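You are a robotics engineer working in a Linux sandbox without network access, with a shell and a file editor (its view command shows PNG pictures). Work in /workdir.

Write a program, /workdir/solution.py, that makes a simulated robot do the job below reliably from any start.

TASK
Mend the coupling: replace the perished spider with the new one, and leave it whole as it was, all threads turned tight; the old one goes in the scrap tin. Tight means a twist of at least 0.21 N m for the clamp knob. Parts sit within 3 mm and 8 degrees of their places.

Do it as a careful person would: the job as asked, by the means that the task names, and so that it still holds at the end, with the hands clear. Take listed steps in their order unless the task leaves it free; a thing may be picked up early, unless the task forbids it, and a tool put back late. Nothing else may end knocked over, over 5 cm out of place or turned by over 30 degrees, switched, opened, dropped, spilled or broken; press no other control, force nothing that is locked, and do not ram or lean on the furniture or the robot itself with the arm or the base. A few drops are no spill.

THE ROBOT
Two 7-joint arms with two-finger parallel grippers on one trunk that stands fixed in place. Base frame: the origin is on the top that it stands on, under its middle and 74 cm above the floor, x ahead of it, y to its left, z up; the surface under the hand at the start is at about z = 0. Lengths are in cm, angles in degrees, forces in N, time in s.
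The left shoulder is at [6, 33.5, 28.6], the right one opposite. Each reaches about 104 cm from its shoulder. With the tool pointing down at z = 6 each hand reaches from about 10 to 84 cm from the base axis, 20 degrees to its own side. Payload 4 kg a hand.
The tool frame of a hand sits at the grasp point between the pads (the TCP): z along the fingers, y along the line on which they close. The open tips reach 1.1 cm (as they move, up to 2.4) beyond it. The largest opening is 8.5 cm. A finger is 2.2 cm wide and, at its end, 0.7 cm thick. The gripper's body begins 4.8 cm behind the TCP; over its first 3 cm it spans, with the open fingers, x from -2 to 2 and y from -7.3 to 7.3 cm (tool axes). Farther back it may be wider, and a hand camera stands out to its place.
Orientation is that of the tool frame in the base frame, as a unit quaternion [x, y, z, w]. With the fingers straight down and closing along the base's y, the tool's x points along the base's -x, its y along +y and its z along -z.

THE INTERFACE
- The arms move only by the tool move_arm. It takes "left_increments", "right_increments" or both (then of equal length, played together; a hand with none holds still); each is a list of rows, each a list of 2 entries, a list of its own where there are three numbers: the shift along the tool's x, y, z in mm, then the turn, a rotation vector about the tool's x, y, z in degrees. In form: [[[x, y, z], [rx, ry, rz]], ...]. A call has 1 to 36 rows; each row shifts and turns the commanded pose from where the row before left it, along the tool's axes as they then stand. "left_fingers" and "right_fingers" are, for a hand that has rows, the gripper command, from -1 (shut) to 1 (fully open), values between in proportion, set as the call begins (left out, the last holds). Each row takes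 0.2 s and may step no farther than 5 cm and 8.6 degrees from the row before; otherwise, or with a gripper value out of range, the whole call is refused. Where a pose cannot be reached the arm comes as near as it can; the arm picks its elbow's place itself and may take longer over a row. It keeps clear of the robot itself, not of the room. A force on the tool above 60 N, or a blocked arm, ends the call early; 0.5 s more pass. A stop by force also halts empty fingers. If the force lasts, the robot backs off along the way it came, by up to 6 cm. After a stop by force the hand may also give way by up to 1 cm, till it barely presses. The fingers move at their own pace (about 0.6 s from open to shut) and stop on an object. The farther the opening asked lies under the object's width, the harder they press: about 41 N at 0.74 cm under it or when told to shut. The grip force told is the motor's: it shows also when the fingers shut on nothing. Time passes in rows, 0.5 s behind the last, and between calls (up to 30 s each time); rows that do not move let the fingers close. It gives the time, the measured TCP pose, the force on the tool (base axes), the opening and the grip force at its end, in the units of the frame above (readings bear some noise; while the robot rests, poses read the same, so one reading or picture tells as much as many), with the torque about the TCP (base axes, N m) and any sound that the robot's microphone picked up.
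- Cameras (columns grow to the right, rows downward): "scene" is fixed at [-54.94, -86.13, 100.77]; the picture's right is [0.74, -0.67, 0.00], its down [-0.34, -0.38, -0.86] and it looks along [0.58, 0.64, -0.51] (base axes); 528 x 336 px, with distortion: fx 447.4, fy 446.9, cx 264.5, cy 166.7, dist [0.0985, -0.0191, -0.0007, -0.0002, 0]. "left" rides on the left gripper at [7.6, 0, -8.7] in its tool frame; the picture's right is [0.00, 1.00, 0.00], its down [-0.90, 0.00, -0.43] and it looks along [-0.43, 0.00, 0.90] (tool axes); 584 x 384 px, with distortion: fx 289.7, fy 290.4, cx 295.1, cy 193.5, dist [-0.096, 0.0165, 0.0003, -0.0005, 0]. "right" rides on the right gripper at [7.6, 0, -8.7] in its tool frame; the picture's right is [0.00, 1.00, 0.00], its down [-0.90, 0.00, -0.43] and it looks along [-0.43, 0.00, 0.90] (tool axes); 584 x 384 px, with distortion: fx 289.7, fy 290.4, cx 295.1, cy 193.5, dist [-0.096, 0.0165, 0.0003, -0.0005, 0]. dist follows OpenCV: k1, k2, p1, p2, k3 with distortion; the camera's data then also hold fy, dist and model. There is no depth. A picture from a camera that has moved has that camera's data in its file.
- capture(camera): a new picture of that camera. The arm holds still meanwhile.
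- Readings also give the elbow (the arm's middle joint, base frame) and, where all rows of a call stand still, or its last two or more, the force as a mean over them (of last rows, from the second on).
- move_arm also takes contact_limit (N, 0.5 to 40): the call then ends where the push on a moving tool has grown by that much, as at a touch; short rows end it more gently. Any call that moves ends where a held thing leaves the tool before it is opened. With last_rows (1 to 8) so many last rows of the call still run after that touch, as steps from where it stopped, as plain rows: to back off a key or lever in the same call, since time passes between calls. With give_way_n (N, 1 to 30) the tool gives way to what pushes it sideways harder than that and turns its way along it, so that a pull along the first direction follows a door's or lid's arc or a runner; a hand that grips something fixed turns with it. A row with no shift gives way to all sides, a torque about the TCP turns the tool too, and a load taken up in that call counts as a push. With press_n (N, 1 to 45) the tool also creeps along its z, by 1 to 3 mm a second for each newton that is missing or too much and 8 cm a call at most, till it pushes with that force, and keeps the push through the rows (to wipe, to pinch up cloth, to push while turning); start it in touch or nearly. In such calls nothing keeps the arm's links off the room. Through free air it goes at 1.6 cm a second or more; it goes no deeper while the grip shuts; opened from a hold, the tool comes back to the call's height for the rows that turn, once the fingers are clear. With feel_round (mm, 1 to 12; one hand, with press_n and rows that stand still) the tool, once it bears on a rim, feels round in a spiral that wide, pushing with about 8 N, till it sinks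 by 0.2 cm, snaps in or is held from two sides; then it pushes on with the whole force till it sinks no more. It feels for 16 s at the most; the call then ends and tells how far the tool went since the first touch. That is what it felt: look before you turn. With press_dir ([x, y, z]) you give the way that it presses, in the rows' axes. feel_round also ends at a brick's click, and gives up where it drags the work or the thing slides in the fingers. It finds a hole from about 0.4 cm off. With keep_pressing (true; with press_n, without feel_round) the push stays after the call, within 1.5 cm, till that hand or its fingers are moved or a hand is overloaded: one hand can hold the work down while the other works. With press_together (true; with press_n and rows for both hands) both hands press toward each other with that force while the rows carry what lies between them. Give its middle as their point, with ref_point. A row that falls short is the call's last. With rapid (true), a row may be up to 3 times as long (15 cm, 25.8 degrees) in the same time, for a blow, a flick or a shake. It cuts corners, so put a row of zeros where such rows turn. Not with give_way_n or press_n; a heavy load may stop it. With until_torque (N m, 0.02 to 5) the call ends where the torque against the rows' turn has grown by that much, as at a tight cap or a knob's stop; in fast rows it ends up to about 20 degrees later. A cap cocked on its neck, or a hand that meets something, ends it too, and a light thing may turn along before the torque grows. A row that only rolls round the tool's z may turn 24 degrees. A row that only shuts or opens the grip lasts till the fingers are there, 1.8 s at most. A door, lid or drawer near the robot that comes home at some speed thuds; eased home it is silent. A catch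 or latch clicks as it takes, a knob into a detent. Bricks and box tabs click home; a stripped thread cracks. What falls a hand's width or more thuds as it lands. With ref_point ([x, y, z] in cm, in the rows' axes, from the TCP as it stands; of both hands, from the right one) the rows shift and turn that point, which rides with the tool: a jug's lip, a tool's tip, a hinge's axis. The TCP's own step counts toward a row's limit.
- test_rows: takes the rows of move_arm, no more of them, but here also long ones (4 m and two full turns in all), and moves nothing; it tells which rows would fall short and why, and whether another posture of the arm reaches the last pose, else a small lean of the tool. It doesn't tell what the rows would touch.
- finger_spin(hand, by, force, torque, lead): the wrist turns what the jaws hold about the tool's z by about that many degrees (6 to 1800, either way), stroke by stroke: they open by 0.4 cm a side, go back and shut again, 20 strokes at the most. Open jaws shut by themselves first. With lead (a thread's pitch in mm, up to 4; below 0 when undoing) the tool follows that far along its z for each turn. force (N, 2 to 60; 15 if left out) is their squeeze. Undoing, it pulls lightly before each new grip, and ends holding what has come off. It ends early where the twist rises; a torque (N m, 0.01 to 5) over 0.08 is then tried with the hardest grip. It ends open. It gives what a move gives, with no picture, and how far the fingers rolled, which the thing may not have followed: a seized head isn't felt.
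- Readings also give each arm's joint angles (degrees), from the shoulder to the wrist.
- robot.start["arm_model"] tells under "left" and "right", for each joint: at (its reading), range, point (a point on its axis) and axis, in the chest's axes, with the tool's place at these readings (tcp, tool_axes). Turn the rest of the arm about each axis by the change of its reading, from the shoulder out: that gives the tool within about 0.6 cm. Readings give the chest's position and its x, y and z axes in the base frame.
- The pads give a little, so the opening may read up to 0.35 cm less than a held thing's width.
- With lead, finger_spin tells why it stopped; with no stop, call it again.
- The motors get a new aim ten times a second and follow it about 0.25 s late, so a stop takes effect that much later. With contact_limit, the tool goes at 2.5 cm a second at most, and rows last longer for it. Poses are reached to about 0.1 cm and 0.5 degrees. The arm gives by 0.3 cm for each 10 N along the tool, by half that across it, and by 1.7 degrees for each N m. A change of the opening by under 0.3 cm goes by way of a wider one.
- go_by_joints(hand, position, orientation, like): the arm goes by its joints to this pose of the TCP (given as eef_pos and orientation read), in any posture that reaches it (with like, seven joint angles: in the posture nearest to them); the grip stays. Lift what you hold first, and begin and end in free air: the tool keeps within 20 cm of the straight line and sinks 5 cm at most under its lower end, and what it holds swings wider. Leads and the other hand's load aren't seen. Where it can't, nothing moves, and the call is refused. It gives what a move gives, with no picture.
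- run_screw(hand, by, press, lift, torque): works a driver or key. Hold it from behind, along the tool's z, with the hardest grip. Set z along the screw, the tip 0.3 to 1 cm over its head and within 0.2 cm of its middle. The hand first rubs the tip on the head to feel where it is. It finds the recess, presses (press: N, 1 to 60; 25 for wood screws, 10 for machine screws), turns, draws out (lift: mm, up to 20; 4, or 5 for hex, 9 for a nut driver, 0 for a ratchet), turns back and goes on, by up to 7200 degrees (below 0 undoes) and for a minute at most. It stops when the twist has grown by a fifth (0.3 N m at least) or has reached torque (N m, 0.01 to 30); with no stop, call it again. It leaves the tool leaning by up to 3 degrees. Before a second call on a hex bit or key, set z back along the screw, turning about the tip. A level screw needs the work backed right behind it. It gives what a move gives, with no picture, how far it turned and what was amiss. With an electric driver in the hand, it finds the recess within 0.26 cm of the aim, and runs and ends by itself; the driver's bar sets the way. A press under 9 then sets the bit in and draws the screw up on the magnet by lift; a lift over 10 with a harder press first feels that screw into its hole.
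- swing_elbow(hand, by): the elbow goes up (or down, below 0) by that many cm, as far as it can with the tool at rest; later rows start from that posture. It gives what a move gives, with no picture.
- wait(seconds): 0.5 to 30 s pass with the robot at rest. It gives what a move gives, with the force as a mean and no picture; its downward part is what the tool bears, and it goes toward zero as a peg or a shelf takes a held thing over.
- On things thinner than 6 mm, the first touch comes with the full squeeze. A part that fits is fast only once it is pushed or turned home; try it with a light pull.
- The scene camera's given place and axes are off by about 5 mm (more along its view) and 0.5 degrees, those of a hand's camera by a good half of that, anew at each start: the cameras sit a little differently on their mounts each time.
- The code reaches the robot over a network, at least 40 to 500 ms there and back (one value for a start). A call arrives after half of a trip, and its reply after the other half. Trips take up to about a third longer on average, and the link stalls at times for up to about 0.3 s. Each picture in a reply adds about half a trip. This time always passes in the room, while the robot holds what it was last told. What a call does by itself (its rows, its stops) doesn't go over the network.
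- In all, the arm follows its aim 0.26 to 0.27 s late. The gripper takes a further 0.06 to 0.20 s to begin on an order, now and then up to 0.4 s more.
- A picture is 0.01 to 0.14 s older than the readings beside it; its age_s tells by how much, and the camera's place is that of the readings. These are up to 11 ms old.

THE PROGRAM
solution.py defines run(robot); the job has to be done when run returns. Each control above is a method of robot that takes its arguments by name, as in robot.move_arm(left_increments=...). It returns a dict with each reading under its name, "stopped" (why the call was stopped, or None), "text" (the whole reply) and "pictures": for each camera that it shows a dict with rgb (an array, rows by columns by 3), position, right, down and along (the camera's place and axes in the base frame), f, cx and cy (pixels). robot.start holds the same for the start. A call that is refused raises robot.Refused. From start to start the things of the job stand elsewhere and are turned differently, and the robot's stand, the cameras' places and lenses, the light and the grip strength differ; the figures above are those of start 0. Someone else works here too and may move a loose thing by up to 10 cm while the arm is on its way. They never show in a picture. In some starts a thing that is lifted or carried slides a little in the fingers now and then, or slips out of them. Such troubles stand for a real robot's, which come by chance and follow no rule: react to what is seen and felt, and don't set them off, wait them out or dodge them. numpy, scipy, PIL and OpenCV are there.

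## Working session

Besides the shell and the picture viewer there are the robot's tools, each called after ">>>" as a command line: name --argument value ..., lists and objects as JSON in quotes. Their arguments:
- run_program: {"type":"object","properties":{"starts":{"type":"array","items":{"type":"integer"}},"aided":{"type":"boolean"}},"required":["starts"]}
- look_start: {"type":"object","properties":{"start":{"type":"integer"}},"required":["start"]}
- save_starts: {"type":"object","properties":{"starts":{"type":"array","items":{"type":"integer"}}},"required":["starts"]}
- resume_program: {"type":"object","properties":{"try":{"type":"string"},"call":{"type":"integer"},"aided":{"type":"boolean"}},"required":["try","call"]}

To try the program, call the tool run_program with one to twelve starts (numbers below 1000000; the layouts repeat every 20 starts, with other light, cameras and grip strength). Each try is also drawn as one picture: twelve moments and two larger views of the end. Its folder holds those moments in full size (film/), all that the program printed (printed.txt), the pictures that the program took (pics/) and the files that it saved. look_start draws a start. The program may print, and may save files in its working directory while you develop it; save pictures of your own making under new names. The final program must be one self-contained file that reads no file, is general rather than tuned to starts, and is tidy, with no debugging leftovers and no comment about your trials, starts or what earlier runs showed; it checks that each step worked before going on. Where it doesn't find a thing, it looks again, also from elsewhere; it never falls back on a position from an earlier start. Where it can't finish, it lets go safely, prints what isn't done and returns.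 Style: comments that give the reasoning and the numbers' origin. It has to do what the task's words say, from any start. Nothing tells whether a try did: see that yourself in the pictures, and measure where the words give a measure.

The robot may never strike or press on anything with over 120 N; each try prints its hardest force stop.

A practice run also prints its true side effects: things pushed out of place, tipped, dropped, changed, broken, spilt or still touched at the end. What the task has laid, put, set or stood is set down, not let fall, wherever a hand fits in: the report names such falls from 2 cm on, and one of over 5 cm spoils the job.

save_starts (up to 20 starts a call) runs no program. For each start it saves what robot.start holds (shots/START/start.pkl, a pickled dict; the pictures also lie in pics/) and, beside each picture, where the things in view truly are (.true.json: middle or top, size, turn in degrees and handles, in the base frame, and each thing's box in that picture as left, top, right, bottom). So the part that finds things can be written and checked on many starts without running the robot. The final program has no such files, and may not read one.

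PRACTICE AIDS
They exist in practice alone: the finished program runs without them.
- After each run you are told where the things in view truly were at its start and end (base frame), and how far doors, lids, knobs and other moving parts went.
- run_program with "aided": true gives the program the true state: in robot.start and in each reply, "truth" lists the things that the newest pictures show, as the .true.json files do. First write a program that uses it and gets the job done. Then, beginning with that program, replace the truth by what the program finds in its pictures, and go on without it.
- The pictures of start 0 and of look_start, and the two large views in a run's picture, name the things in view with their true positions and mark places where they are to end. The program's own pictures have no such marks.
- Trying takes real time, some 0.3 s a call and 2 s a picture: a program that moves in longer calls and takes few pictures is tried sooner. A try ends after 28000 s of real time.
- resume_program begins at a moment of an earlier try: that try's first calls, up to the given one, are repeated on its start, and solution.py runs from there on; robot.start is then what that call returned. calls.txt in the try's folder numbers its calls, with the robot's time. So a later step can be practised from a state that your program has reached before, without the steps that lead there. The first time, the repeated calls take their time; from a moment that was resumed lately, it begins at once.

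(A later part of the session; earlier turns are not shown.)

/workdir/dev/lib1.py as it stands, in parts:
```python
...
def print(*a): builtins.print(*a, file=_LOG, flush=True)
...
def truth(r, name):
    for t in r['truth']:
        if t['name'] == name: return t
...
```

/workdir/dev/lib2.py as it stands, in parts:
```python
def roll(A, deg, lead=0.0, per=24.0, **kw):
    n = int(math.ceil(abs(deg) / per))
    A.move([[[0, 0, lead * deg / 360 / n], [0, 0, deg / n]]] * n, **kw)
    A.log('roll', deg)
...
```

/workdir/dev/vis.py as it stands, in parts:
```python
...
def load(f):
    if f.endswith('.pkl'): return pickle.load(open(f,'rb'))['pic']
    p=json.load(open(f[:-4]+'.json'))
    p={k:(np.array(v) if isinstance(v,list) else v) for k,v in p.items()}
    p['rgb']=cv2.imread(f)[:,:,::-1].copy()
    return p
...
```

View /workdir/tmp/a.png

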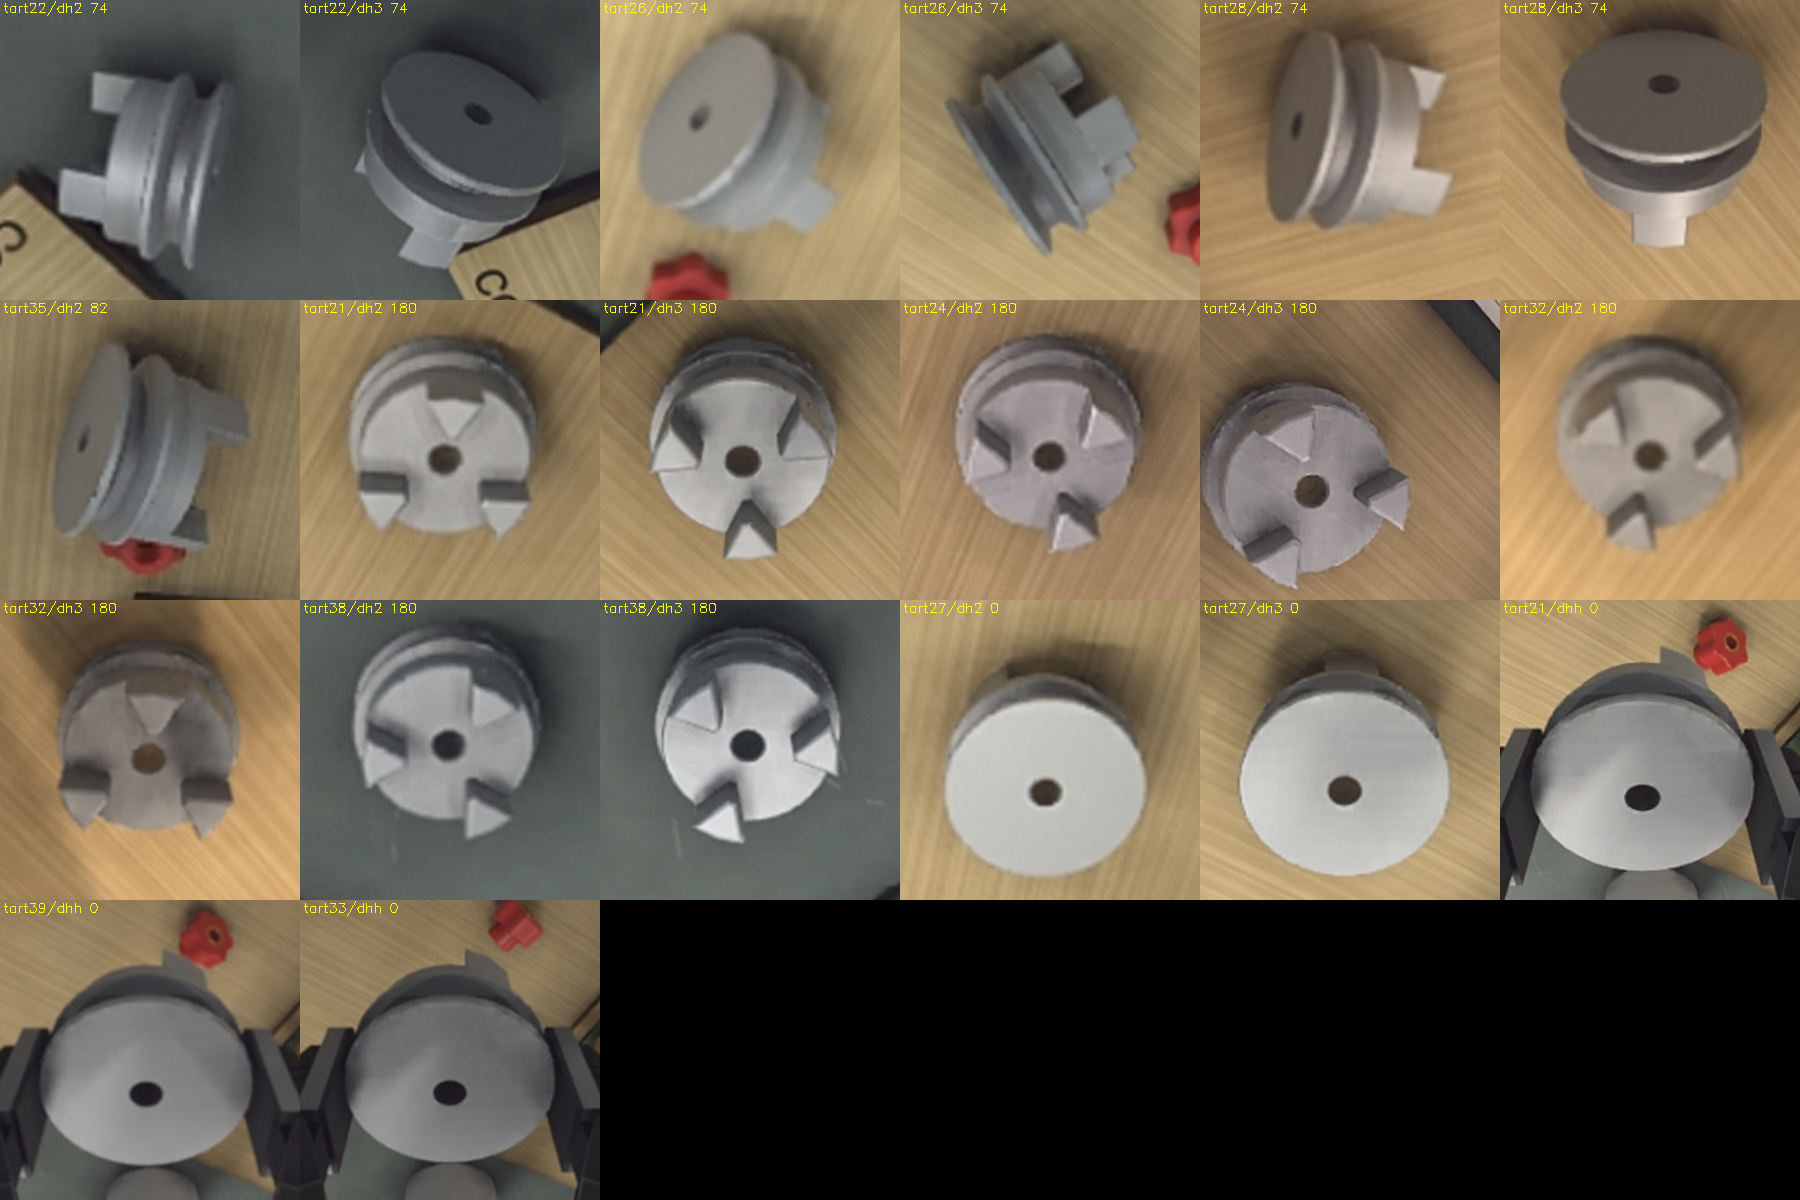

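View /workdir/tmp/b.png

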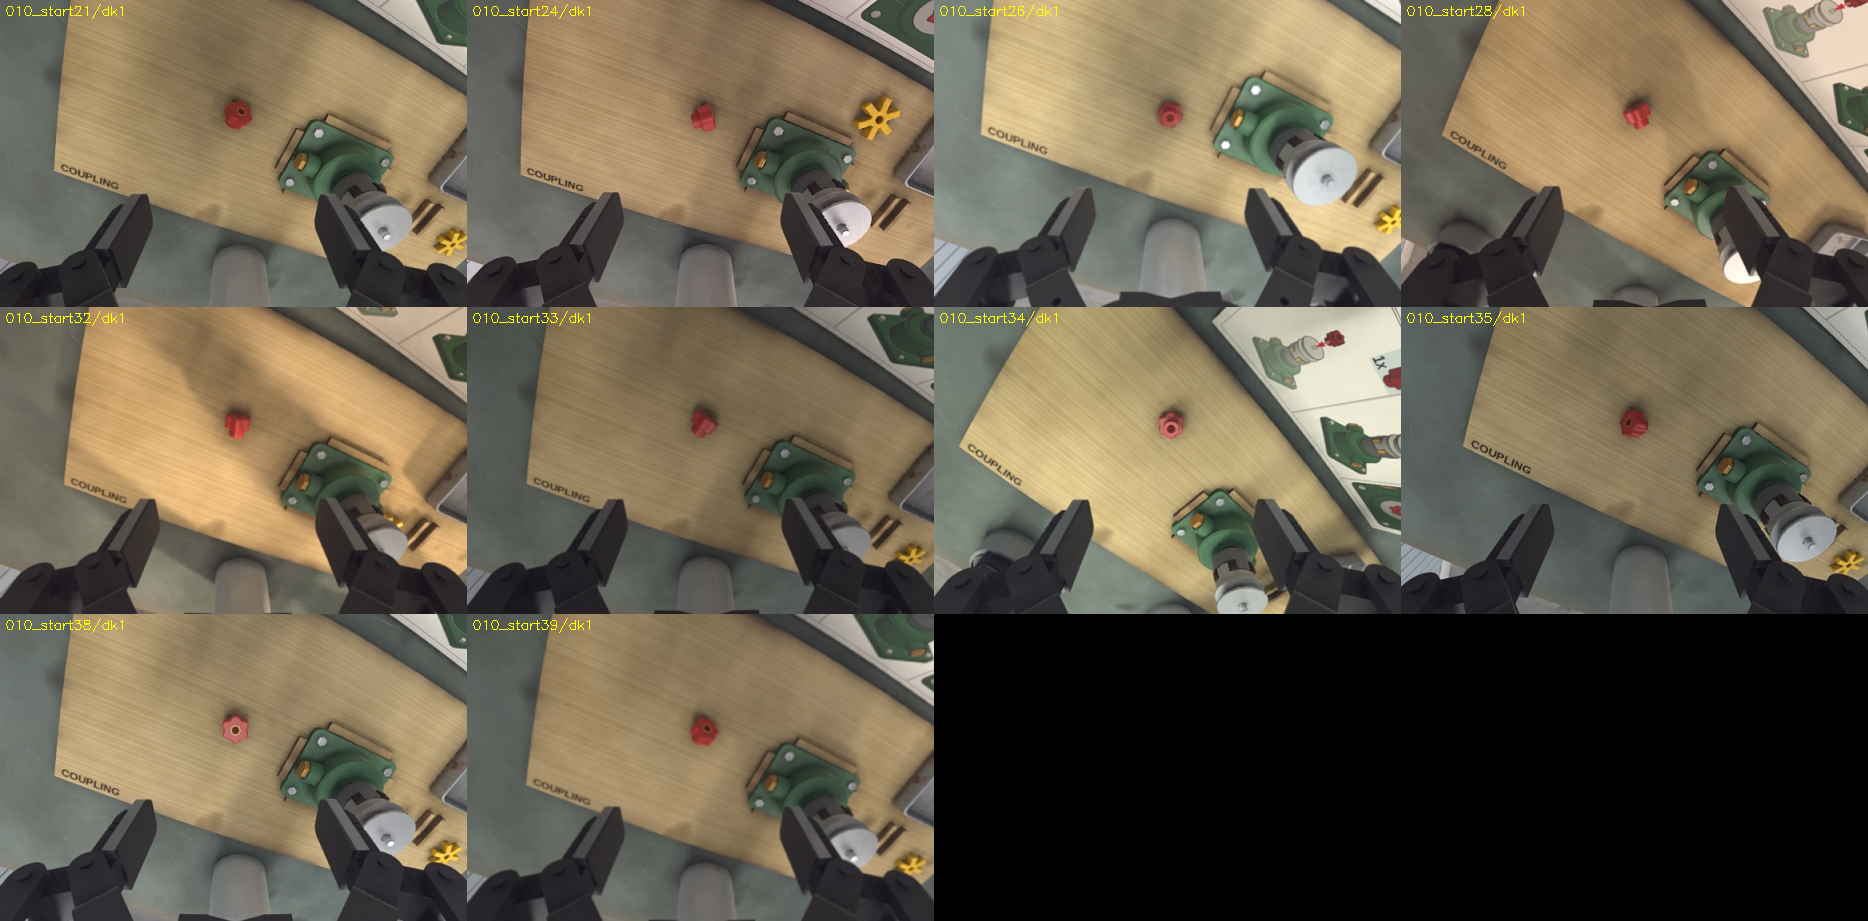

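```bash
mkdir -p /workdir/src; cd /workdir; cat > src/a_base.py <<'E'
import itertools
import math
from functools import cached_property

import cv2
import numpy as np
from scipy.optimize import least_squares
from scipy.spatial.transform import Rotation

# ---------------------------------------------------------------- geometry
# Lengths are in cm and angles in degrees. A pose is a 4 x 4 matrix in the base frame.

UP = np.array([0.0, 0.0, 1.0])


def frame(place=(0, 0, 0), axes=np.eye(3)):
    pose = np.eye(4)
    pose[:3, :3], pose[:3, 3] = axes, place
    return pose


def turn(order, *angles):
    """Turns about the moving axes named in order ('Z', 'ZYX', ...), as a matrix."""
    return Rotation.from_euler(order, angles if len(angles) > 1 else angles[0], degrees=True).as_matrix()


def apply(pose, points):
    return np.asarray(points, float) @ pose[:3, :3].T + pose[:3, 3]


def inverse(pose):
    return frame(-pose[:3, :3].T @ pose[:3, 3], pose[:3, :3].T)


def at(xy, z):
    return np.array([xy[0], xy[1], z], float)


def shifted(pose, by):
    return frame(pose[:3, 3] + by, pose[:3, :3])


def nudged(pose, step):
    """The pose shifted by step[:3] and turned about its own origin by the rotation vector step[3:]."""
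    return frame(pose[:3, 3] + step[:3], Rotation.from_rotvec(np.radians(step[3:6])).as_matrix() @ pose[:3, :3])


def unit(v):
    return v / (np.linalg.norm(v, axis=-1, keepdims=True) + 1e-12)


def wrap(angle, period=360.0):
    return (angle + period / 2) % period - period / 2


def bearing(v):
    return math.degrees(math.atan2(v[1], v[0]))


def heading(angle):
    return np.array([math.cos(math.radians(angle)), math.sin(math.radians(angle)), 0.0])


def apart(a, b):
    """Distance on the table's plane."""
    return math.hypot(a[0] - b[0], a[1] - b[1])


def angle_between(a, b):
    return math.degrees(math.acos(np.clip(unit(a) @ unit(b), -1, 1)))


def tilt(pose):
    return angle_between(pose[:3, 2], UP)


def ramp(x, low, high):
    return np.clip((x - low) / (high - low), 0, 1)

E
cat > src/b_view.py <<'E'

# ---------------------------------------------------------------- pictures

class View:
    """A picture of a hand camera, with the pose of the tool that carried it."""

    def __init__(self, picture, tool, mount, opening):
        self.rgb = picture["rgb"].astype(np.float32)
        self.focal = np.array([picture["f"], picture.get("fy", picture["f"])])
        self.centre = np.array([picture["cx"], picture["cy"]])
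        self.dist = np.array(picture.get("dist", np.zeros(5)), float)
        self.tool, self.camera, self.opening = tool, tool @ mount, opening

    def project(self, points, camera=None):
        camera = self.camera if camera is None else camera
        q = (points - camera[:3, 3]) @ camera[:3, :3]
        depth = np.maximum(q[..., 2], 0.5)
        x, y = q[..., 0] / depth, q[..., 1] / depth
        k1, k2, p1, p2, k3 = self.dist
        r2 = np.minimum(x * x + y * y, 3.0)  # past the picture's corners the lens model would fold back
        g = 1 + r2 * (k1 + r2 * (k2 + r2 * k3))
        return self.centre + self.focal * np.stack([x * g + 2 * p1 * x * y + p2 * (r2 + 2 * x * x),
                                                    y * g + p1 * (r2 + 2 * y * y) + 2 * p2 * x * y], -1)

    def pixels_per_cm(self, point):
        return self.focal[0] / max((point - self.camera[:3, 3]) @ self.camera[:3, 2], 1.0)

    @staticmethod
    def sample(image, uv, how=cv2.INTER_LINEAR):
        """The image's values at a 2-D array of pixel places; zero outside."""
        uv = np.clip(uv, -50, 2000).astype(np.float32)
        return cv2.remap(image, uv[..., 0], uv[..., 1], how)

    def plan(self, image, middle, half, step):
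        """The image laid out on the level plane through middle; also each cell's place in the base frame."""
        ticks = np.arange(-round(half / step), round(half / step) + 1) * step
        grid = middle + np.stack(np.broadcast_arrays(ticks[None, :], ticks[:, None], 0.0), -1)
        return self.sample(image, self.project(grid)), grid

    @cached_property
    def open_sight(self):
        """1 where the picture shows the room, 0 where the hand's own fingers hide it."""
        mask = np.ones(self.rgb.shape[:2], np.float32)
        inner, tip = self.opening / 2, fingertip(self.opening)
        for side in (-1, 1):
            # The pad (2.2 wide, 3.8 long), then the links that run from its back to the palm.
            for corners in ([(inner, tip), (inner + 0.8, tip), (inner, tip - 3.8), (inner + 1.5, tip - 3.8)],
                            [(inner + 0.2, tip - 3.6), (inner + 2.6, tip - 3.6), (0.9, -5.5), (5.5, -5.5)]):
                half = 1.15 if corners[0][1] == tip else 1.9
                solid = apply(self.tool, [(x, side * y, z) for x in (-half, half) for y, z in corners])
                cv2.fillConvexPoly(mask, cv2.convexHull(self.project(solid).round().astype(np.int32)), 0)
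        mask[:2], mask[-2:], mask[:, :2], mask[:, -2:] = 0, 0, 0, 0
        return mask

    def sees(self, points):
        return self.sample(self.open_sight, self.project(np.atleast_2d(points))[None])[0] > 0.99

    @cached_property
    def smooth(self):
        return cv2.GaussianBlur(self.rgb, (0, 0), 0.7)

    @cached_property
    def green(self):
        """How far the pump's green stands out of the red and blue: about 0.3 on it, 0 on steel and wood."""
        r, g, b = cv2.split(self.smooth)
        return (g - (r + b) / 2) / (g + 15) - np.maximum(r - g, 0) / (g + 15)


def fingertip(opening):
    """How far the tips reach beyond the TCP: 1.1 when open, 2.4 when shut, on links 5.7 long."""
    return 1.1 + 5.715 * (math.sqrt(1 - (min(opening, 8.5) / 11.43 - 0.099) ** 2) - 0.764)

E
cat > src/c_pump.py <<'E'

# ---------------------------------------------------------------- the pump, and the camera's place on the hand

# The pump's frame lies on the board, on the shaft's axis, with x along the short side of its foot.
BOLTS = np.array([[x, y, 1.25] for x in (-3.75, 3.75) for y in (-5.25, 5.25)])
BOARD = 1.4  # the board's thickness


def bolt_map(view, middle, half, step):
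    """Per cell of a plan: how much it looks like a steel bolt head, 1 cm across, on the green foot."""
    green, grid = view.plan(ramp(view.green, 0.04, 0.16) * view.open_sight, middle, half, step)
    blue = view.plan(view.smooth[..., 2], middle, half, step)[0]
    radius = np.hypot(*np.mgrid[-1:1.001:step, -1:1.001:step])
    head, around = [(m / m.sum()).astype(np.float32) for m in (radius < 0.4, (radius > 0.7) & (radius < 1.0))]
    brighter = cv2.filter2D(blue, -1, head) / (cv2.filter2D(blue, -1, around) + 5)
    return np.maximum(cv2.filter2D(green, -1, around - head), 0) * ramp(brighter, 1.0, 1.5), blue, grid


def find_pump(view):
    """The pump's rough pose from the rectangle of its bolts with the red knob over it, or None.
    The pumps drawn on the leaflet have another size and no knob standing 13 cm above them."""
    step = 0.2
    heads, _, grid = bolt_map(view, at(view.tool[:3, 3], BOARD + BOLTS[0, 2]), 50, step)
    heads = cv2.dilate(heads, np.ones((3, 3)))
    knob = view.plan(cv2.dilate(redness(view), np.ones((9, 9))), at(view.tool[:3, 3], BOARD + 14.2), 50, step)[0]
    best = 0.3, None
    for yaw in range(-90, 90, 3):
        four = np.sort([np.roll(heads, (-round(y / step), -round(x / step)), (0, 1))
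                        for x, y, _ in BOLTS @ turn("Z", yaw).T], axis=0)
        score = (0.7 * four[1] + 0.3 * four.mean(0)) * knob  # the stack may hide one bolt
        cell = np.unravel_index(score.argmax(), score.shape)
        if score[cell] > best[0]:
            best = score[cell], frame(at(grid[cell], BOARD), turn("Z", yaw))
    return best[1]


def sight_bolts(view, pump, within):
    """(point in the pump's frame, pixel) for each bolt that is wholly seen near its expected place."""
    found, step = [], 0.05
    for bolt, place in zip(BOLTS, apply(pump, BOLTS)):
        heads, blue, grid = bolt_map(view, place, within + 1.1, step)
        heads[np.linalg.norm(grid - place, axis=-1) > within] = 0
        cell = np.unravel_index(heads.argmax(), heads.shape)
        if heads[cell] < 0.4:
            continue
        middle = grid[cell]
        for _ in range(3):  # the middle of what is brighter than the paint around it
            off = np.linalg.norm(grid - middle, axis=-1)
            paint, steel = np.median(blue[(off > 0.75) & (off < 1.0)]), np.median(blue[off < 0.35])
            weight = ramp(blue, 0.75 * paint + 0.25 * steel, 0.35 * paint + 0.65 * steel + 1) * (off < 0.85)
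            middle = np.tensordot(weight, grid, 2) / (weight.sum() + 1e-9)
        if 0.55 < weight.sum() * step ** 2 < 1.35:  # a whole head covers about 0.9 cm^2
            found.append((bolt, view.project(middle)))
    return found


def adjust(sightings, pump, mount, mount_sigma, height_sigma):
    """Bundle adjustment: the pump's pose and the camera's mount that best explain the sightings,
    given as (view, point in the pump's frame, pixel). Also returns the median miss in pixels."""
    sigma = np.r_[3, 3, height_sigma, 5, mount_sigma]

    def poses(x):
        return nudged(pump, np.r_[x[:3], 0, 0, x[3]]), nudged(mount, x[4:])

    def misses(x):
        there, camera = poses(x * sigma)
        return np.concatenate([view.project(apply(there, point), view.tool @ camera) - pixel
                               for view, point, pixel in sightings])

    noise = 0.3  # pixels
    x = least_squares(lambda x: np.r_[misses(x) / noise, x], np.zeros(10), loss="soft_l1").x
    return *poses(x * sigma), float(np.median(np.abs(misses(x))))

E
cat > dev/h.py <<'E'
import sys,os,pickle,glob,time
os.chdir('/workdir')
for f in sorted(glob.glob('src/[a-e]_*.py')): exec(compile(open(f).read(),f,'exec'))
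np.set_printoptions(precision=3,suppress=True,linewidth=200)
def nominal(d):
    p=d['pic']; cam=frame(p['position'],np.stack([p['right'],p['down'],p['along']],1))
    U,_,V=np.linalg.svd(cam[:3,:3]); cam[:3,:3]=U@V
    return inverse(frame(d['p'],d['R']))@cam
def loadv(f,mount=None):
    d=pickle.load(open(f,'rb'))
    v=View(d['pic'],frame(d['p'],d['R']),nominal(d) if mount is None else mount,d['w']); v.truth={t['name']:t for t in d['truth'] or []}; v.name=f[5:-4]; v.mount=nominal(d) if mount is None else mount
    return v
def tile(ims,cols,out):
    ims=list(ims)
    while len(ims)%cols: ims.append(np.zeros_like(ims[0]))
    cv2.imwrite(out,np.vstack([np.hstack(ims[i:i+cols]) for i in range(0,len(ims),cols)]))
E
cat > dev/t1.py <<'E'
exec(open('/workdir/dev/h.py').read())
def redness(view):
    r,g,b=cv2.split(view.smooth); return ramp((r-2*g+b)/(r+40),0.15,0.3).astype(np.float32)
for f in sorted(glob.glob('runs/010*/s[lr].pkl')+glob.glob('runs/008*/s0.pkl')):
    v=loadv(f); t=time.time(); p=find_pump(v)
    tr=v.truth.get('oil pump',{}).get('centre')
    print(v.name,None if p is None else ((p[:2,3]-(tr or [0,0])[:2]).round(2),round(bearing(p[:3,0]))),tr is not None,round(time.time()-t,1),end=' | ')
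ims=[]
for f in ['008_start0/k1','008_start0/h1','008_start0/n3','008_start9/s0']:
    v=loadv('runs/'+f+'.pkl'); im=v.rgb[:,:,::-1].copy(); im[...,2]+=80*(1-v.open_sight); ims.append(np.clip(im,0,255).astype(np.uint8))
tile(ims,2,'tmp/a.png')
E
python3 dev/t1.py
```

```text
008_start0/s0 (array([-0.13,  0.14]), 0) True 1.6 | 008_start10/s0 (array([ 0.1 , -0.28]), 0) True 1.4 | 008_start11/s0 (array([-0.31, -0.25]), 0) True 1.5 | 008_start12/s0 (array([ 0.23, -0.3 ]), 0) True 1.5 | 008_start16/s0 (array([-0.19,  0.16]), 0) True 1.6 | 008_start19/s0 (array([-0.14,  0.35]), 0) True 1.4 | 008_start2/s0 (array([-0.66, -0.26]), 0) True 1.4 | 008_start3/s0 (array([0.01, 0.18]), 0) True 1.4 | 008_start4/s0 (array([-0.68, -0.02]), 0) True 1.4 | 008_start5/s0 (array([0.08, 0.5 ]), -3) True 1.4 | 008_start6/s0 (array([-0.09, -0.08]), 0) True 1.4 | 008_start9/s0 (array([0.27, 0.22]), 0) True 1.4 | 010_start21/sl (array([-0.15,  0.15]), 0) True 1.6 | 010_start21/sr None True 1.5 | 010_start22/sl (array([-0.86, -0.16]), 0) True 1.5 | 010_start22/sr None True 1.5 | 010_start24/sl (array([ 0.1 , -0.05]), 0) True 1.5 | 010_start24/sr None True 1.7 | 010_start26/sl (array([-0.09, -0.04]), 0) True 1.6 | 010_start26/sr None False 1.4 | 010_start27/sl (array([-0.26,  0.19]), 0) True 1.4 | 010_start27/sr None True 1.4 | 010_start28/sl None True 1.4 | 010_start28/sr (array([ 0.22, -0.32]), 0) True 1.4 | 010_start32/sl (array([ 0.02, -0.37]), 0) True 1.4 | 010_start32/sr None True 1.4 | 010_start33/sl (array([-0.04,  0.04]), 0) True 1.4 | 010_start33/sr None True 1.4 | 010_start34/sl None True 1.4 | 010_start34/sr (array([0.31, 0.49]), 0) True 1.4 | 010_start35/sl (array([0.06, 0.  ]), 0) True 1.4 | 010_start35/sr None True 1.4 | 010_start38/sl (array([ 0.46, -0.15]), 0) True 1.4 | 010_start38/sr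 None True 1.4 | 010_start39/sl (array([0.09, 0.2 ]), 0) True 1.4 | 010_start39/sr None True 1.4 | 
```

View /workdir/tmp/a.png

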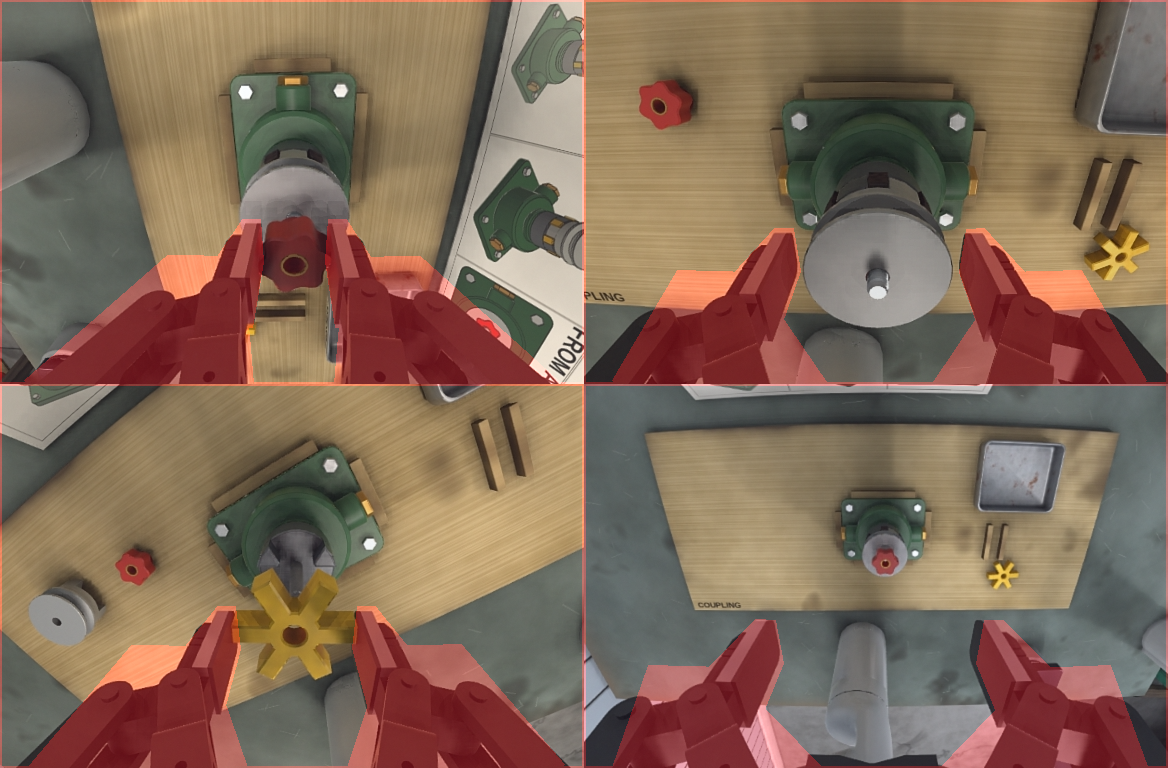

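```bash
cd /workdir; cat > src/d_shape.py <<'E'

# ---------------------------------------------------------------- shapes, and fitting them to pictures

def outline(radius, count=48):
    """A closed curve round the axis; radius is a number or a function of the angle in radians."""
    a = np.arange(count) * 2 * math.pi / count
    return (radius(a) if callable(radius) else np.full(count, radius))[:, None] * np.c_[np.cos(a), np.sin(a)]


def rounded_box(half_x, half_y, corner):
    quarter = [corner * heading(a)[:2] for a in range(0, 360, 15)] + [corner * heading(0)[:2]]
    return np.array([np.array(sign) * (half_x - corner, half_y - corner) + q
                     for k, sign in enumerate([(1, 1), (-1, 1), (-1, -1), (1, -1)]) for q in quarter[6 * k:6 * k + 7]])


def turned(points, angle):
    return np.array(points, float) @ turn("Z", angle)[:2, :2].T


class Shape:
    """A solid made of upright prisms, (outline, bottom, top), and the edges by which it is recognised.
    Marks are further lines drawn on it, (outline, height, +1 if on an upper face or -1 if on a lower one)."""
    CELL = 0.05

    def __init__(self, prisms, marks=(), spacing=0.16):
        self.corners = np.array([(*q, z) for line, low, high in prisms for q in line for z in (low, high)])
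        self.radius = np.linalg.norm(self.corners, axis=1).max()
        self.origin = self.corners.min(0) - 3 * self.CELL
        self.solid = np.zeros(((self.corners.max(0) - self.origin) / self.CELL + 4).astype(int), bool)
        heights = self.origin[2] + self.CELL * np.arange(self.solid.shape[2])
        for line, low, high in prisms:
            face = np.zeros(self.solid.shape[:2], np.uint8)
            cv2.fillPoly(face, [((line - self.origin[:2])[:, ::-1] / self.CELL * 16).round().astype(np.int32)], 1, shift=4)
            self.solid |= (cv2.erode(face, np.ones((3, 3))) > 0)[:, :, None] & (heights >= low) & (heights <= high)
        edges = []  # point, direction, the normals of the two faces that meet there, and whether they meet sharply
        for line, low, high in prisms:
            for point, along, normal in self.walk(line, spacing):
                edges += [(at(point, low), along, normal, -UP, 1), (at(point, high), along, normal, UP, 1)]
            normals = np.cross(unit(np.c_[np.roll(line, -1, 0) - line, np.zeros(len(line))]), UP)
            for point, before, after in zip(line, np.roll(normals, 1, 0), normals):
                edges += [(at(point, z), UP, before, after, int(before @ after < 0.8))
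                          for z in np.arange(low + spacing / 2, high, spacing)]
        # Where prisms touch or overlap, their rims are no edges of the whole.
        edges = [e for e in edges if not self.contains(e[0] + 0.12 * np.array([e[2] - e[3], e[3] - e[2], e[2] + e[3]])).any()
                 or not e[4] and not self.contains(e[0] + 0.12 * e[2])]
        for line, z, side in marks:
            edges += [(at(point, z), along, side * UP, side * UP, 1) for point, along, _ in self.walk(line, spacing)]
        self.points, self.along, self.normal_a, self.normal_b, self.sharp = map(np.array, zip(*edges))

    @staticmethod
    def walk(line, spacing):
        """Evenly spaced points along a closed line that runs anticlockwise, with direction and outward normal."""
        sides = np.roll(line, -1, 0) - line
        lengths = np.linalg.norm(sides, axis=1)
        ends = np.cumsum(lengths)
        count = round(ends[-1] / spacing)
        for s in (np.arange(count) + 0.5) * ends[-1] / count:
            i = np.searchsorted(ends, s)
            along = at(sides[i] / lengths[i], 0)
            yield line[i] + along[:2] * (s - ends[i] + lengths[i]), along, np.cross(along, UP)

    def contains(self, points):
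        cell = np.clip(((points - self.origin) / self.CELL + 0.5).astype(int), 0, np.array(self.solid.shape) - 1)
        return self.solid[cell[..., 0], cell[..., 1], cell[..., 2]]

    def edges(self, pose, view, every=1):
        """The edge points that the view shows: their places in the shape's frame, their pixels, their
        normals in the picture, and whether they are on the silhouette."""
        to_eye = unit(apply(inverse(pose), view.camera[:3, 3]) - self.points)
        a, b = (self.normal_a * to_eye).sum(1), (self.normal_b * to_eye).sum(1)
        keep = np.flatnonzero(np.where(self.sharp, np.maximum(a, b) > 0.05, a * b < 0))[::every]
        start = self.points[keep] + 0.05 * unit(self.normal_a + self.normal_b)[keep]
        ray = to_eye[keep, None] * np.linspace(0.15, 2 * self.radius, 60)[:, None]
        seen = ~self.contains(start[:, None] + ray).any(1)
        keep, start, ray = keep[seen], start[seen], ray[seen]
        outer = ~self.contains(start[:, None] - ray).any(1) & ((a * b)[keep] < 0)
        points = self.points[keep]
        pixels = view.project(apply(pose, points))
        along = view.project(apply(pose, points + 0.02 * self.along[keep])) - pixels
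        shown = view.sample(view.open_sight, pixels[None])[0] > 0.99 if len(keep) else outer
        return points[shown], pixels[shown], (unit(along)[:, ::-1] * (1, -1))[shown], outer[shown]

    def lowest(self, axes):
        """How far the shape reaches under its origin when turned so."""
        return -(self.corners @ axes[2]).min()


def edge_tensor(view, colour):
    """Per pixel the products of the gradients, (xx, xy, yy), summed over the three colours relative to the
    local brightness and over the likeness to the part's colour, so that the part's outline counts most."""
    if colour not in view.tensors:
        light = cv2.GaussianBlur(view.rgb.mean(2), (0, 0), 4) + 25
        tensor = np.zeros_like(view.rgb)
        for layer, gain in [(c, 1 / light) for c in cv2.split(view.smooth)] + [(colour(view), LIKENESS_GAIN)]:
            gx, gy = (cv2.Scharr(layer, cv2.CV_32F, *order) / 32 * gain for order in ((1, 0), (0, 1)))
            tensor += cv2.merge([gx * gx, gx * gy, gy * gy])
        view.tensors[colour] = tensor
    return view.tensors[colour]


LIKENESS_GAIN = 0.3
FAINT, CLEAR = 0.012, 0.045  # edge strengths: the wood's grain stays about the first, true edges pass the second


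def strength_across(tensor, nx, ny):
    """An edge's strength across the direction (nx, ny); edges that run another way count for little."""
    across = nx * nx * tensor[..., 0] + 2 * nx * ny * tensor[..., 1] + ny * ny * tensor[..., 2]
    return np.sqrt(np.maximum(across - 2 * (tensor[..., 0] + tensor[..., 2] - across), 0))


def nearest_edges(view, part, pose, reach):
    """For each edge point of the part, the best edge in the picture along its normal, within about reach pixels."""
    points, pixels, normals, outer = part.shape.edges(pose, view)
    if len(points) < 10:
        return None
    steps = np.arange(-2 * reach - 0.5, 2 * reach + 0.51, 0.25)
    tensor = view.sample(edge_tensor(view, part.colour), pixels[:, None] + steps[:, None] * normals[:, None], cv2.INTER_CUBIC)
    strength = cv2.GaussianBlur(strength_across(tensor, normals[:, :1], normals[:, 1:]), (9, 1), 1.5)
    before, middle, after = strength[:, :-2], strength[:, 1:-1], strength[:, 2:]
    merit = np.sqrt(middle) * np.exp(-0.5 * (steps[1:-1] / reach) ** 2) * (middle >= before) * (middle > after)
    best = np.arange(len(points)), merit.argmax(1)
    bend = np.maximum(2 * middle[best] - before[best] - after[best], 1e-9)
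    offset = steps[1:-1][best[1]] + 0.125 * np.clip((after[best] - before[best]) / bend, -1, 1)
    weight = ramp(middle[best], FAINT, CLEAR) * (merit[best] > 0)
    return points, normals, (pixels * normals).sum(1) + offset, weight, offset, outer


def fit(part, pose, views, sigma, reaches=(3, 2, 1.5, 1.2)):
    """Moves the pose till the part's edges lie on those of the pictures; sigma says how far it may go in each
    of its six freedoms. Returns the pose and the share of the edges that the pictures bear out, 0 to 1."""
    step, sigma = np.zeros(6), np.array(sigma, float)
    for reach in reaches:
        matches = [(view, m) for view in views if (m := nearest_edges(view, part, nudged(pose, step), reach))]
        if not matches:
            return pose, 0.0
        weight = np.concatenate([m[3] for _, m in matches])

        def misses(x):
            there = nudged(pose, x)
            return np.concatenate([(view.project(apply(there, m[0])) * m[1]).sum(1) - m[2] for view, m in matches])

        miss = misses(step)
        slope = np.stack([misses(step + 0.01 * d) - miss for d in np.diag(sigma)], 1) / 0.01
        change = np.zeros(6)
        for _ in range(6):  # neighbouring points err alike, so each counts as if it were good to only a pixel
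            w = weight / (1 + ((miss + slope @ change) / (0.4 * reach)) ** 2) ** 2
            change = np.linalg.solve(slope.T @ (w[:, None] * slope) + np.eye(6), -slope.T @ (w * miss) - step / sigma)
        step = step + change * sigma
    outer = np.concatenate([m[5] for _, m in matches])
    borne_out = weight * np.exp(-0.5 * (misses(step) / 1.0) ** 2)
    return nudged(pose, step), float(np.average(borne_out, weights=np.where(outer, 1.0, 0.6)))


def slide_to_edges(view, part, poses, within):
    """Slides each pose across the picture, by up to within cm, to where its edges agree best with the
    picture's. Returns (score, pose) for each, best first; the poses keep their heights."""
    middle = poses[0][:3, 3]
    scale = view.pixels_per_cm(middle)
    shrink = max(1, round(scale / 8))  # a step of about 1.3 mm is fine enough to start a fit
    span = math.ceil(within * scale / shrink)
    half = span + math.ceil(1.5 * (part.shape.radius + 1) * scale / shrink)
    corner = view.project(middle).round() - half * shrink
    size = (2 * half + 1) * shrink
    tensor = cv2.warpAffine(edge_tensor(view, part.colour), np.c_[np.eye(2), -corner], (size, size))
    widen = np.ones((shrink + 1 | 1,) * 2)
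    maps = [cv2.GaussianBlur(cv2.dilate(ramp(strength_across(tensor, *heading(a)[:2]), FAINT, 2 * CLEAR).astype(np.float32),
                                        widen)[::shrink, ::shrink], (3, 3), 0.8) for a in range(0, 180, 15)]
    results = []
    for pose in poses:
        _, pixels, normals, outer = part.shape.edges(pose, view, every=3)
        cells = np.clip(((pixels - corner) / shrink).round().astype(int) - span, 0, 2 * (half - span))
        ways = (np.degrees(np.arctan2(normals[:, 1], normals[:, 0])) / 15).round().astype(int) % 12
        weights = np.where(outer, 1.0, 0.6)
        total = np.zeros((2 * span + 1,) * 2, np.float32)
        for (u, v), way, weight in zip(cells, ways, weights):
            total += weight * maps[way][v:v + 2 * span + 1, u:u + 2 * span + 1]
        _, score, _, where = cv2.minMaxLoc(total)
        place = pose[:3, 3]
        slope = (view.project(place + np.eye(3)[:2]) - view.project(place - np.eye(3)[:2])).T / 2
        shift = np.linalg.solve(slope, (np.array(where) - span) * shrink)
        results.append((score / (weights.sum() + 3), shifted(pose, at(shift, 0))))
    return sorted(results, key=lambda r: -r[0])

E
cat > src/e_parts.py <<'E'

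def redness(view):
    r, g, b = cv2.split(view.smooth)
    return ramp((r - 2 * g + b) / (r + 40), 0.1, 0.35)


def yellowness(view):
    r, g, b = cv2.split(view.smooth)
    return ramp((g - b) / (g + 15), 0.35, 0.6)


def greyness(view):
    r, g, b = cv2.split(view.smooth)
    return ramp((r - b) / (r + 15), 0.3, 0.12)


def darkness(view):
    return ramp(view.smooth.mean(2) / cv2.GaussianBlur(view.rgb.mean(2), (0, 0), 30), 0.8, 0.5)


class Part:
    def __init__(self, name, shape, colour):
        self.name, self.shape, self.colour = name, shape, colour


def spider_shape(tip=2.65, half=0.44, core=1.1, hole=0.525, h=0.7):
    root = math.sqrt(core ** 2 - half ** 2)
    leg = [(root, -half), (tip, -half), (tip, half), (root, half)]
    return Shape([(np.concatenate([turned(leg, a) for a in range(0, 360, 60)]), -h, h)],
                 [(outline(hole), h, 1), (outline(hole), -h, -1)])


def knob_shape(r=1.41, lobe=0.16, neck=0.875, under=-0.3, top=1.2, ring=0.5, hole=0.45):
    return Shape([(outline(lambda a: r + lobe * np.cos(6 * a), 72), under, top), (outline(neck), -1.2, under)],
                 [(outline(hole), top, 1), (outline(hole), -1.2, -1)])


def hub_shape(flange=2.85, body=2.5, groove=2.1, t1=1.85, f2=0.95, f3=0.7, under=-0.7, jaw=0.72, apex=1.15, hole=0.45, top=2.05, foot=-2.05):
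    a = math.asin(jaw / body)
    tooth = [(apex, 0)] + [body * np.array([math.cos(t), math.sin(t)]) for t in np.linspace(-a, a, 5)]
    return Shape([(outline(flange), t1, top), (outline(groove), f2, t1), (outline(flange), f3, f2), (outline(body), under, f3)]
                 + [(turned(tooth, a), foot, under) for a in (0, 120, 240)],
                 [(outline(hole), top, 1), (outline(hole), under, -1)])


KNOB = Part("clamp knob", knob_shape(), redness)
HUB = Part("pulley hub", hub_shape(), greyness)
NEW = Part("new spider", spider_shape(), yellowness)
OLD = Part("perished spider", NEW.shape, darkness)
E
sed -i 's/        self.tool, self.camera, self.opening = tool, tool @ mount, opening/&\n        self.tensors = {}/' src/b_view.py
cat >> dev/h.py <<'E'
def draw(v,part,pose,half=None,text='',n=300):
    half=(half or part.shape.radius*1.3)*v.pixels_per_cm(pose[:3,3]); c=v.project(pose[:3,3]); k=n/2/half
    M=np.array([[k,0,n/2-k*c[0]],[0,k,n/2-k*c[1]]]); im=cv2.warpAffine(v.rgb[:,:,::-1].copy(),M,(n,n),flags=cv2.INTER_CUBIC); im=np.clip(im,0,255).astype(np.uint8)
    _,px,_,outer=part.shape.edges(pose,v)
    for q,o in zip(px@M[:,:2].T+M[:,2],outer): cv2.circle(im,tuple((q*16).round().astype(int)),16,(255,255,0) if o else (255,0,255),-1,cv2.LINE_AA,4)
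    cv2.putText(im,v.name[4:].replace('start','')+' '+text,(3,12),0,0.42,(0,255,255),1); return im
def sight_knob(view,pump):
    pose=shifted(pump,UP*13.2)
    pose=slide_to_edges(view,KNOB,[pose@frame(axes=turn('Z',a)) for a in range(0,60,10)],1.5)[0][1]
    pose,q=fit(KNOB,pose,[view],[1,1,0.3,1,1,10])
    return [(np.array([0,0,14.4]),view.project(apply(pose,[0,0,1.2])))] if q>0.5 else []
def calib(files,knobs):
    vs=[loadv(f) for f in files]; mount=vs[0].mount; pump=find_pump(vs[0]); m0=mount; p0=pump
    for within in (1.6,0.6):
        for v in vs: v.camera=v.tool@mount; v.__dict__.pop('open_sight',None)
        obs=[(v,*s) for v,k in zip(vs,knobs) for s in sight_bolts(v,pump,within)+(sight_knob(v,pump) if k else [])]
        pump,mount,miss=adjust(obs,p0,m0,[.4,.4,.4,.4,.4,.4],0.1)
    return pump,mount,miss,obs,m0
E
cat > dev/t2.py <<'E'
exec(open('/workdir/dev/h.py').read())
M={}
for d in sorted(glob.glob('runs/010*'))+sorted(glob.glob('runs/008*')):
    if '010' in d:
        s='sr' if d[-2:] in('28','34') else 'sl'; tags=[s]+['c%d'%i for i in range(7)]; kn=[1]*8
    else:
        tags='s0 k0 k1 h0 h1 o0 b0 j1 g3'.split(); kn=[1,1]+[0]*7
    t=time.time(); pump,mount,miss,obs,m0=calib([d+'/'+t+'.pkl' for t in tags],kn); M[d]=mount
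    tr=loadv(d+'/'+tags[0]+'.pkl').truth['oil pump']['centre']
    print(d[5:],len(obs),sum(o[1][2]>5 for o in obs),'pump',(pump[:3,3]-at(tr,1.4)).round(3),round(bearing(pump[:3,0]),2),'mount',(mount[:3,3]-m0[:3,3]).round(2),np.degrees(Rotation.from_matrix(mount[:3,:3]@m0[:3,:3].T).as_rotvec()).round(2),'miss %.2f'%miss,'%.1fs'%(time.time()-t))
pickle.dump(M,open('tmp/mounts.pkl','wb'))
E
python3 dev/t2.py
```

```text
010_start21 33 8 pump [-0.013 -0.019  0.087] -0.37 mount [-0.09  0.19  0.02] [-0.14  0.22  0.13] miss 0.21 8.5s
010_start22 29 8 pump [-0.016 -0.011 -0.018] -0.52 mount [ 0.46  0.02 -0.41] [0.19 0.49 0.28] miss 0.20 3.2s
010_start24 23 8 pump [-0.029 -0.037  0.036] 0.13 mount [ 0.08  0.09 -0.26] [ 0.32 -0.1  -0.46] miss 0.20 3.3s
010_start26 35 8 pump [-0.014 -0.009  0.133] -0.23 mount [ 0.1   0.05 -0.99] [-0.11  0.19  0.14] miss 0.19 16.1s
010_start27 35 8 pump [-0.019 -0.023  0.005] 0.02 mount [0.28 0.15 0.02] [-0.37 -0.14 -0.04] miss 0.17 4.8s
010_start28 31 8 pump [-0.035 -0.037  0.092] 0.26 mount [-0.34 -0.39 -0.35] [-0.05  0.19 -0.38] miss 0.23 3.3s
010_start32 31 8 pump [-0.012 -0.006  0.038] 0.16 mount [ 0.08  0.01 -0.34] [ 0.24 -0.    0.05] miss 0.25 3.0s
010_start33 30 8 pump [-0.011 -0.011  0.059] -0.08 mount [ 0.29 -0.08 -0.54] [-0.28 -0.07  0.06] miss 0.17 3.8s
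010_start34 32 8 pump [-0.029 -0.022  0.073] -0.02 mount [-0.07 -0.16 -0.06] [-0.53 -0.05  0.01] miss 0.17 4.0s
010_start35 34 8 pump [-0.001 -0.026  0.15 ] 0.23 mount [-0.08  0.13  0.09] [ 0.17 -0.01 -0.09] miss 0.16 6.2s
010_start38 35 8 pump [-0.016 -0.016  0.151] 0.12 mount [-0.36  0.08 -0.38] [ 0.07 -0.13 -0.16] miss 0.16 4.5s
010_start39 29 8 pump [-0.028 -0.02   0.316] 0.05 mount [ 0.08  0.07 -0.69] [-0.18  0.14 -0.18] miss 0.25 3.8s
008_start0 32 2 pump [-0.002 -0.01   0.006] 0.22 mount [-0.06 -0.03 -0.01] [-0.16  0.12 -0.37] miss 0.17 3.9s
008_start10 28 2 pump [-0.008 -0.01   0.003] -0.37 mount [ 0.18  0.02 -0.04] [ 0.02 -0.17  0.54] miss 0.18 5.8s
008_start11 31 2 pump [-0.032 -0.001 -0.01 ] -0.28 mount [ 0.42  0.2  -0.1 ] [ 0.24 -0.11  0.5 ] miss 0.21 3.5s
008_start12 25 2 pump [-0.027 -0.015  0.023] 0.14 mount [ 0.04 -0.19  0.24] [ 0.   -0.39  0.02] miss 0.23 3.4s
008_start16 32 2 pump [ 0.014 -0.067  0.017] 0.89 mount [ 0.09 -0.08  0.18] [-0.16  0.04 -0.93] miss 0.19 3.1s
008_start19 32 2 pump [ 0.003 -0.03   0.005] -0.14 mount [-0.04  0.22 -0.  ] [-0.3   0.04 -0.07] miss 0.18 2.7s
008_start2 29 2 pump [-0.002 -0.004 -0.004] 0.04 mount [ 0.64 -0.13 -0.16] [ 0.24 -0.12 -0.03] miss 0.23 2.7s
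008_start3 31 2 pump [ 0.017 -0.026  0.026] -0.18 mount [-0.    0.02  0.45] [-0.29 -0.31  0.08] miss 0.16 3.7s
008_start4 31 2 pump [-0.019  0.     0.021] -0.3 mount [0.37 0.21 0.2 ] [-0.13  0.12  0.46] miss 0.13 5.1s
008_start5 31 2 pump [-0.011 -0.003  0.015] -0.63 mount [-0.2   0.36  0.21] [-0.36  0.09  0.51] miss 0.26 6.5s
008_start6 31 2 pump [-0.001 -0.021  0.   ] 0.02 mount [ 0.2   0.28 -0.11] [ 0.2  -0.08  0.02] miss 0.14 3.8s
008_start9 28 2 pump [-0.013 -0.015 -0.018] 0.07 mount [ 0.16  0.16 -0.42] [-0.3  -0.37 -0.08] miss 0.15 3.8s
```

```bash
cd /workdir; cat > dev/t3.py <<'E'
exec(open('/workdir/dev/h.py').read())
def adj2(sightings,pump,mount,fs,hs):
    sigma=np.r_[3,3,hs,5,[.5]*3,[.4]*3,fs,0.1]
    def misses(x):
        x=x*sigma; there=nudged(pump,np.r_[x[:3],0,0,x[3]]); cam=nudged(mount,x[4:10])
        return np.concatenate([(v.project(apply(there,pt+UP*x[11]*(pt[2]<5)),v.tool@cam)-v.centre)*(1+x[10])+v.centre-px for v,pt,px in sightings])
    x=least_squares(lambda x:np.r_[misses(x)/0.3,x],np.zeros(12),loss='soft_l1').x
    return x*sigma,misses(x)
for d in sorted(glob.glob('runs/010*')):
    s='sr' if d[-2:] in('28','34') else 'sl'; tags=[s]+['c%d'%i for i in range(7)]; kn=[1]*8
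    pump,mount,miss,obs,m0=calib([d+'/'+t+'.pkl' for t in tags],kn)
    tr=frame(at(obs[0][0].truth['oil pump']['centre'],1.4))
    obs2=[o for o in obs if 'c4' not in o[0].name]
    x,m=adj2(obs2,tr,m0,0.01,0.01); x0,mm=adj2(obs2,tr,m0,1e-5,0.01)
    print(d[5:],'pump',x[:4].round(3),'mount',x[4:10].round(2),'f %.4f'%x[10],'dz %.2f'%x[11],'med %.2f rms %.2f'%(np.median(abs(m)),m.std()),'| nof',x0[4:7].round(2),'%.2f %.2f'%(np.median(abs(mm)),mm.std()))
E
python3 dev/t3.py
```

```text
010_start21 pump [-0.013 -0.015  0.    -0.639] mount [-0.03  0.22  0.04 -0.16  0.12  0.36] f 0.0013 dz 0.14 med 0.17 rms 0.27 | nof [-0.04  0.22  0.07] 0.17 0.27
010_start22 pump [-0.016 -0.009 -0.    -0.304] mount [ 0.51  0.   -0.37  0.2   0.27  0.08] f -0.0047 dz 0.17 med 0.14 rms 0.31 | nof [ 0.54  0.   -0.48] 0.14 0.31
010_start24 pump [-0.029 -0.031  0.    -0.145] mount [ 0.11  0.12 -0.2   0.3  -0.22 -0.19] f -0.0022 dz 0.11 med 0.15 rms 0.29 | nof [ 0.13  0.13 -0.25] 0.16 0.29
010_start26 pump [-0.013 -0.007 -0.    -0.266] mount [ 0.07  0.06 -0.74 -0.11  0.1   0.19] f -0.0048 dz 0.07 med 0.19 rms 0.33 | nof [ 0.12  0.05 -0.86] 0.20 0.33
010_start27 pump [-0.02  -0.019  0.    -0.047] mount [ 0.3   0.17  0.06 -0.36 -0.25  0.03] f -0.0027 dz 0.10 med 0.15 rms 0.35 | nof [ 0.33  0.17 -0.  ] 0.16 0.35
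010_start28 pump [-0.035 -0.031  0.    -0.009] mount [-0.32 -0.34 -0.12 -0.04 -0.02 -0.11] f -0.0076 dz 0.13 med 0.15 rms 0.35 | nof [-0.27 -0.35 -0.3 ] 0.15 0.36
010_start32 pump [-0.01  -0.004 -0.     0.138] mount [ 0.14  0.01 -0.32  0.23 -0.13  0.06] f -0.0003 dz 0.14 med 0.23 rms 0.37 | nof [ 0.14  0.01 -0.33] 0.23 0.37
010_start33 pump [-0.01  -0.01  -0.    -0.036] mount [ 0.29 -0.08 -0.45 -0.26 -0.14  0.04] f -0.0023 dz 0.07 med 0.14 rms 0.42 | nof [ 0.31 -0.08 -0.5 ] 0.13 0.42
010_start34 pump [-0.028 -0.025  0.    -0.052] mount [-0.03 -0.17  0.01 -0.55 -0.17  0.04] f -0.0013 dz 0.11 med 0.15 rms 0.23 | nof [-0.02 -0.17 -0.03] 0.14 0.23
010_start35 pump [ 0.    -0.022  0.     0.023] mount [-0.08  0.16  0.2   0.16  0.02  0.1 ] f 0.0020 dz 0.00 med 0.14 rms 0.26 | nof [-0.1   0.16  0.25] 0.15 0.26
010_start38 pump [-0.016 -0.014 -0.     0.016] mount [-0.37  0.09 -0.17  0.07 -0.17 -0.08] f -0.0024 dz 0.02 med 0.15 rms 0.31 | nof [-0.35  0.09 -0.22] 0.15 0.31
010_start39 pump [-0.027 -0.022  0.    -0.032] mount [ 0.04  0.07 -0.25 -0.2   0.08 -0.12] f -0.0047 dz 0.03 med 0.28 rms 0.46 | nof [ 0.09  0.07 -0.37] 0.28 0.46
```

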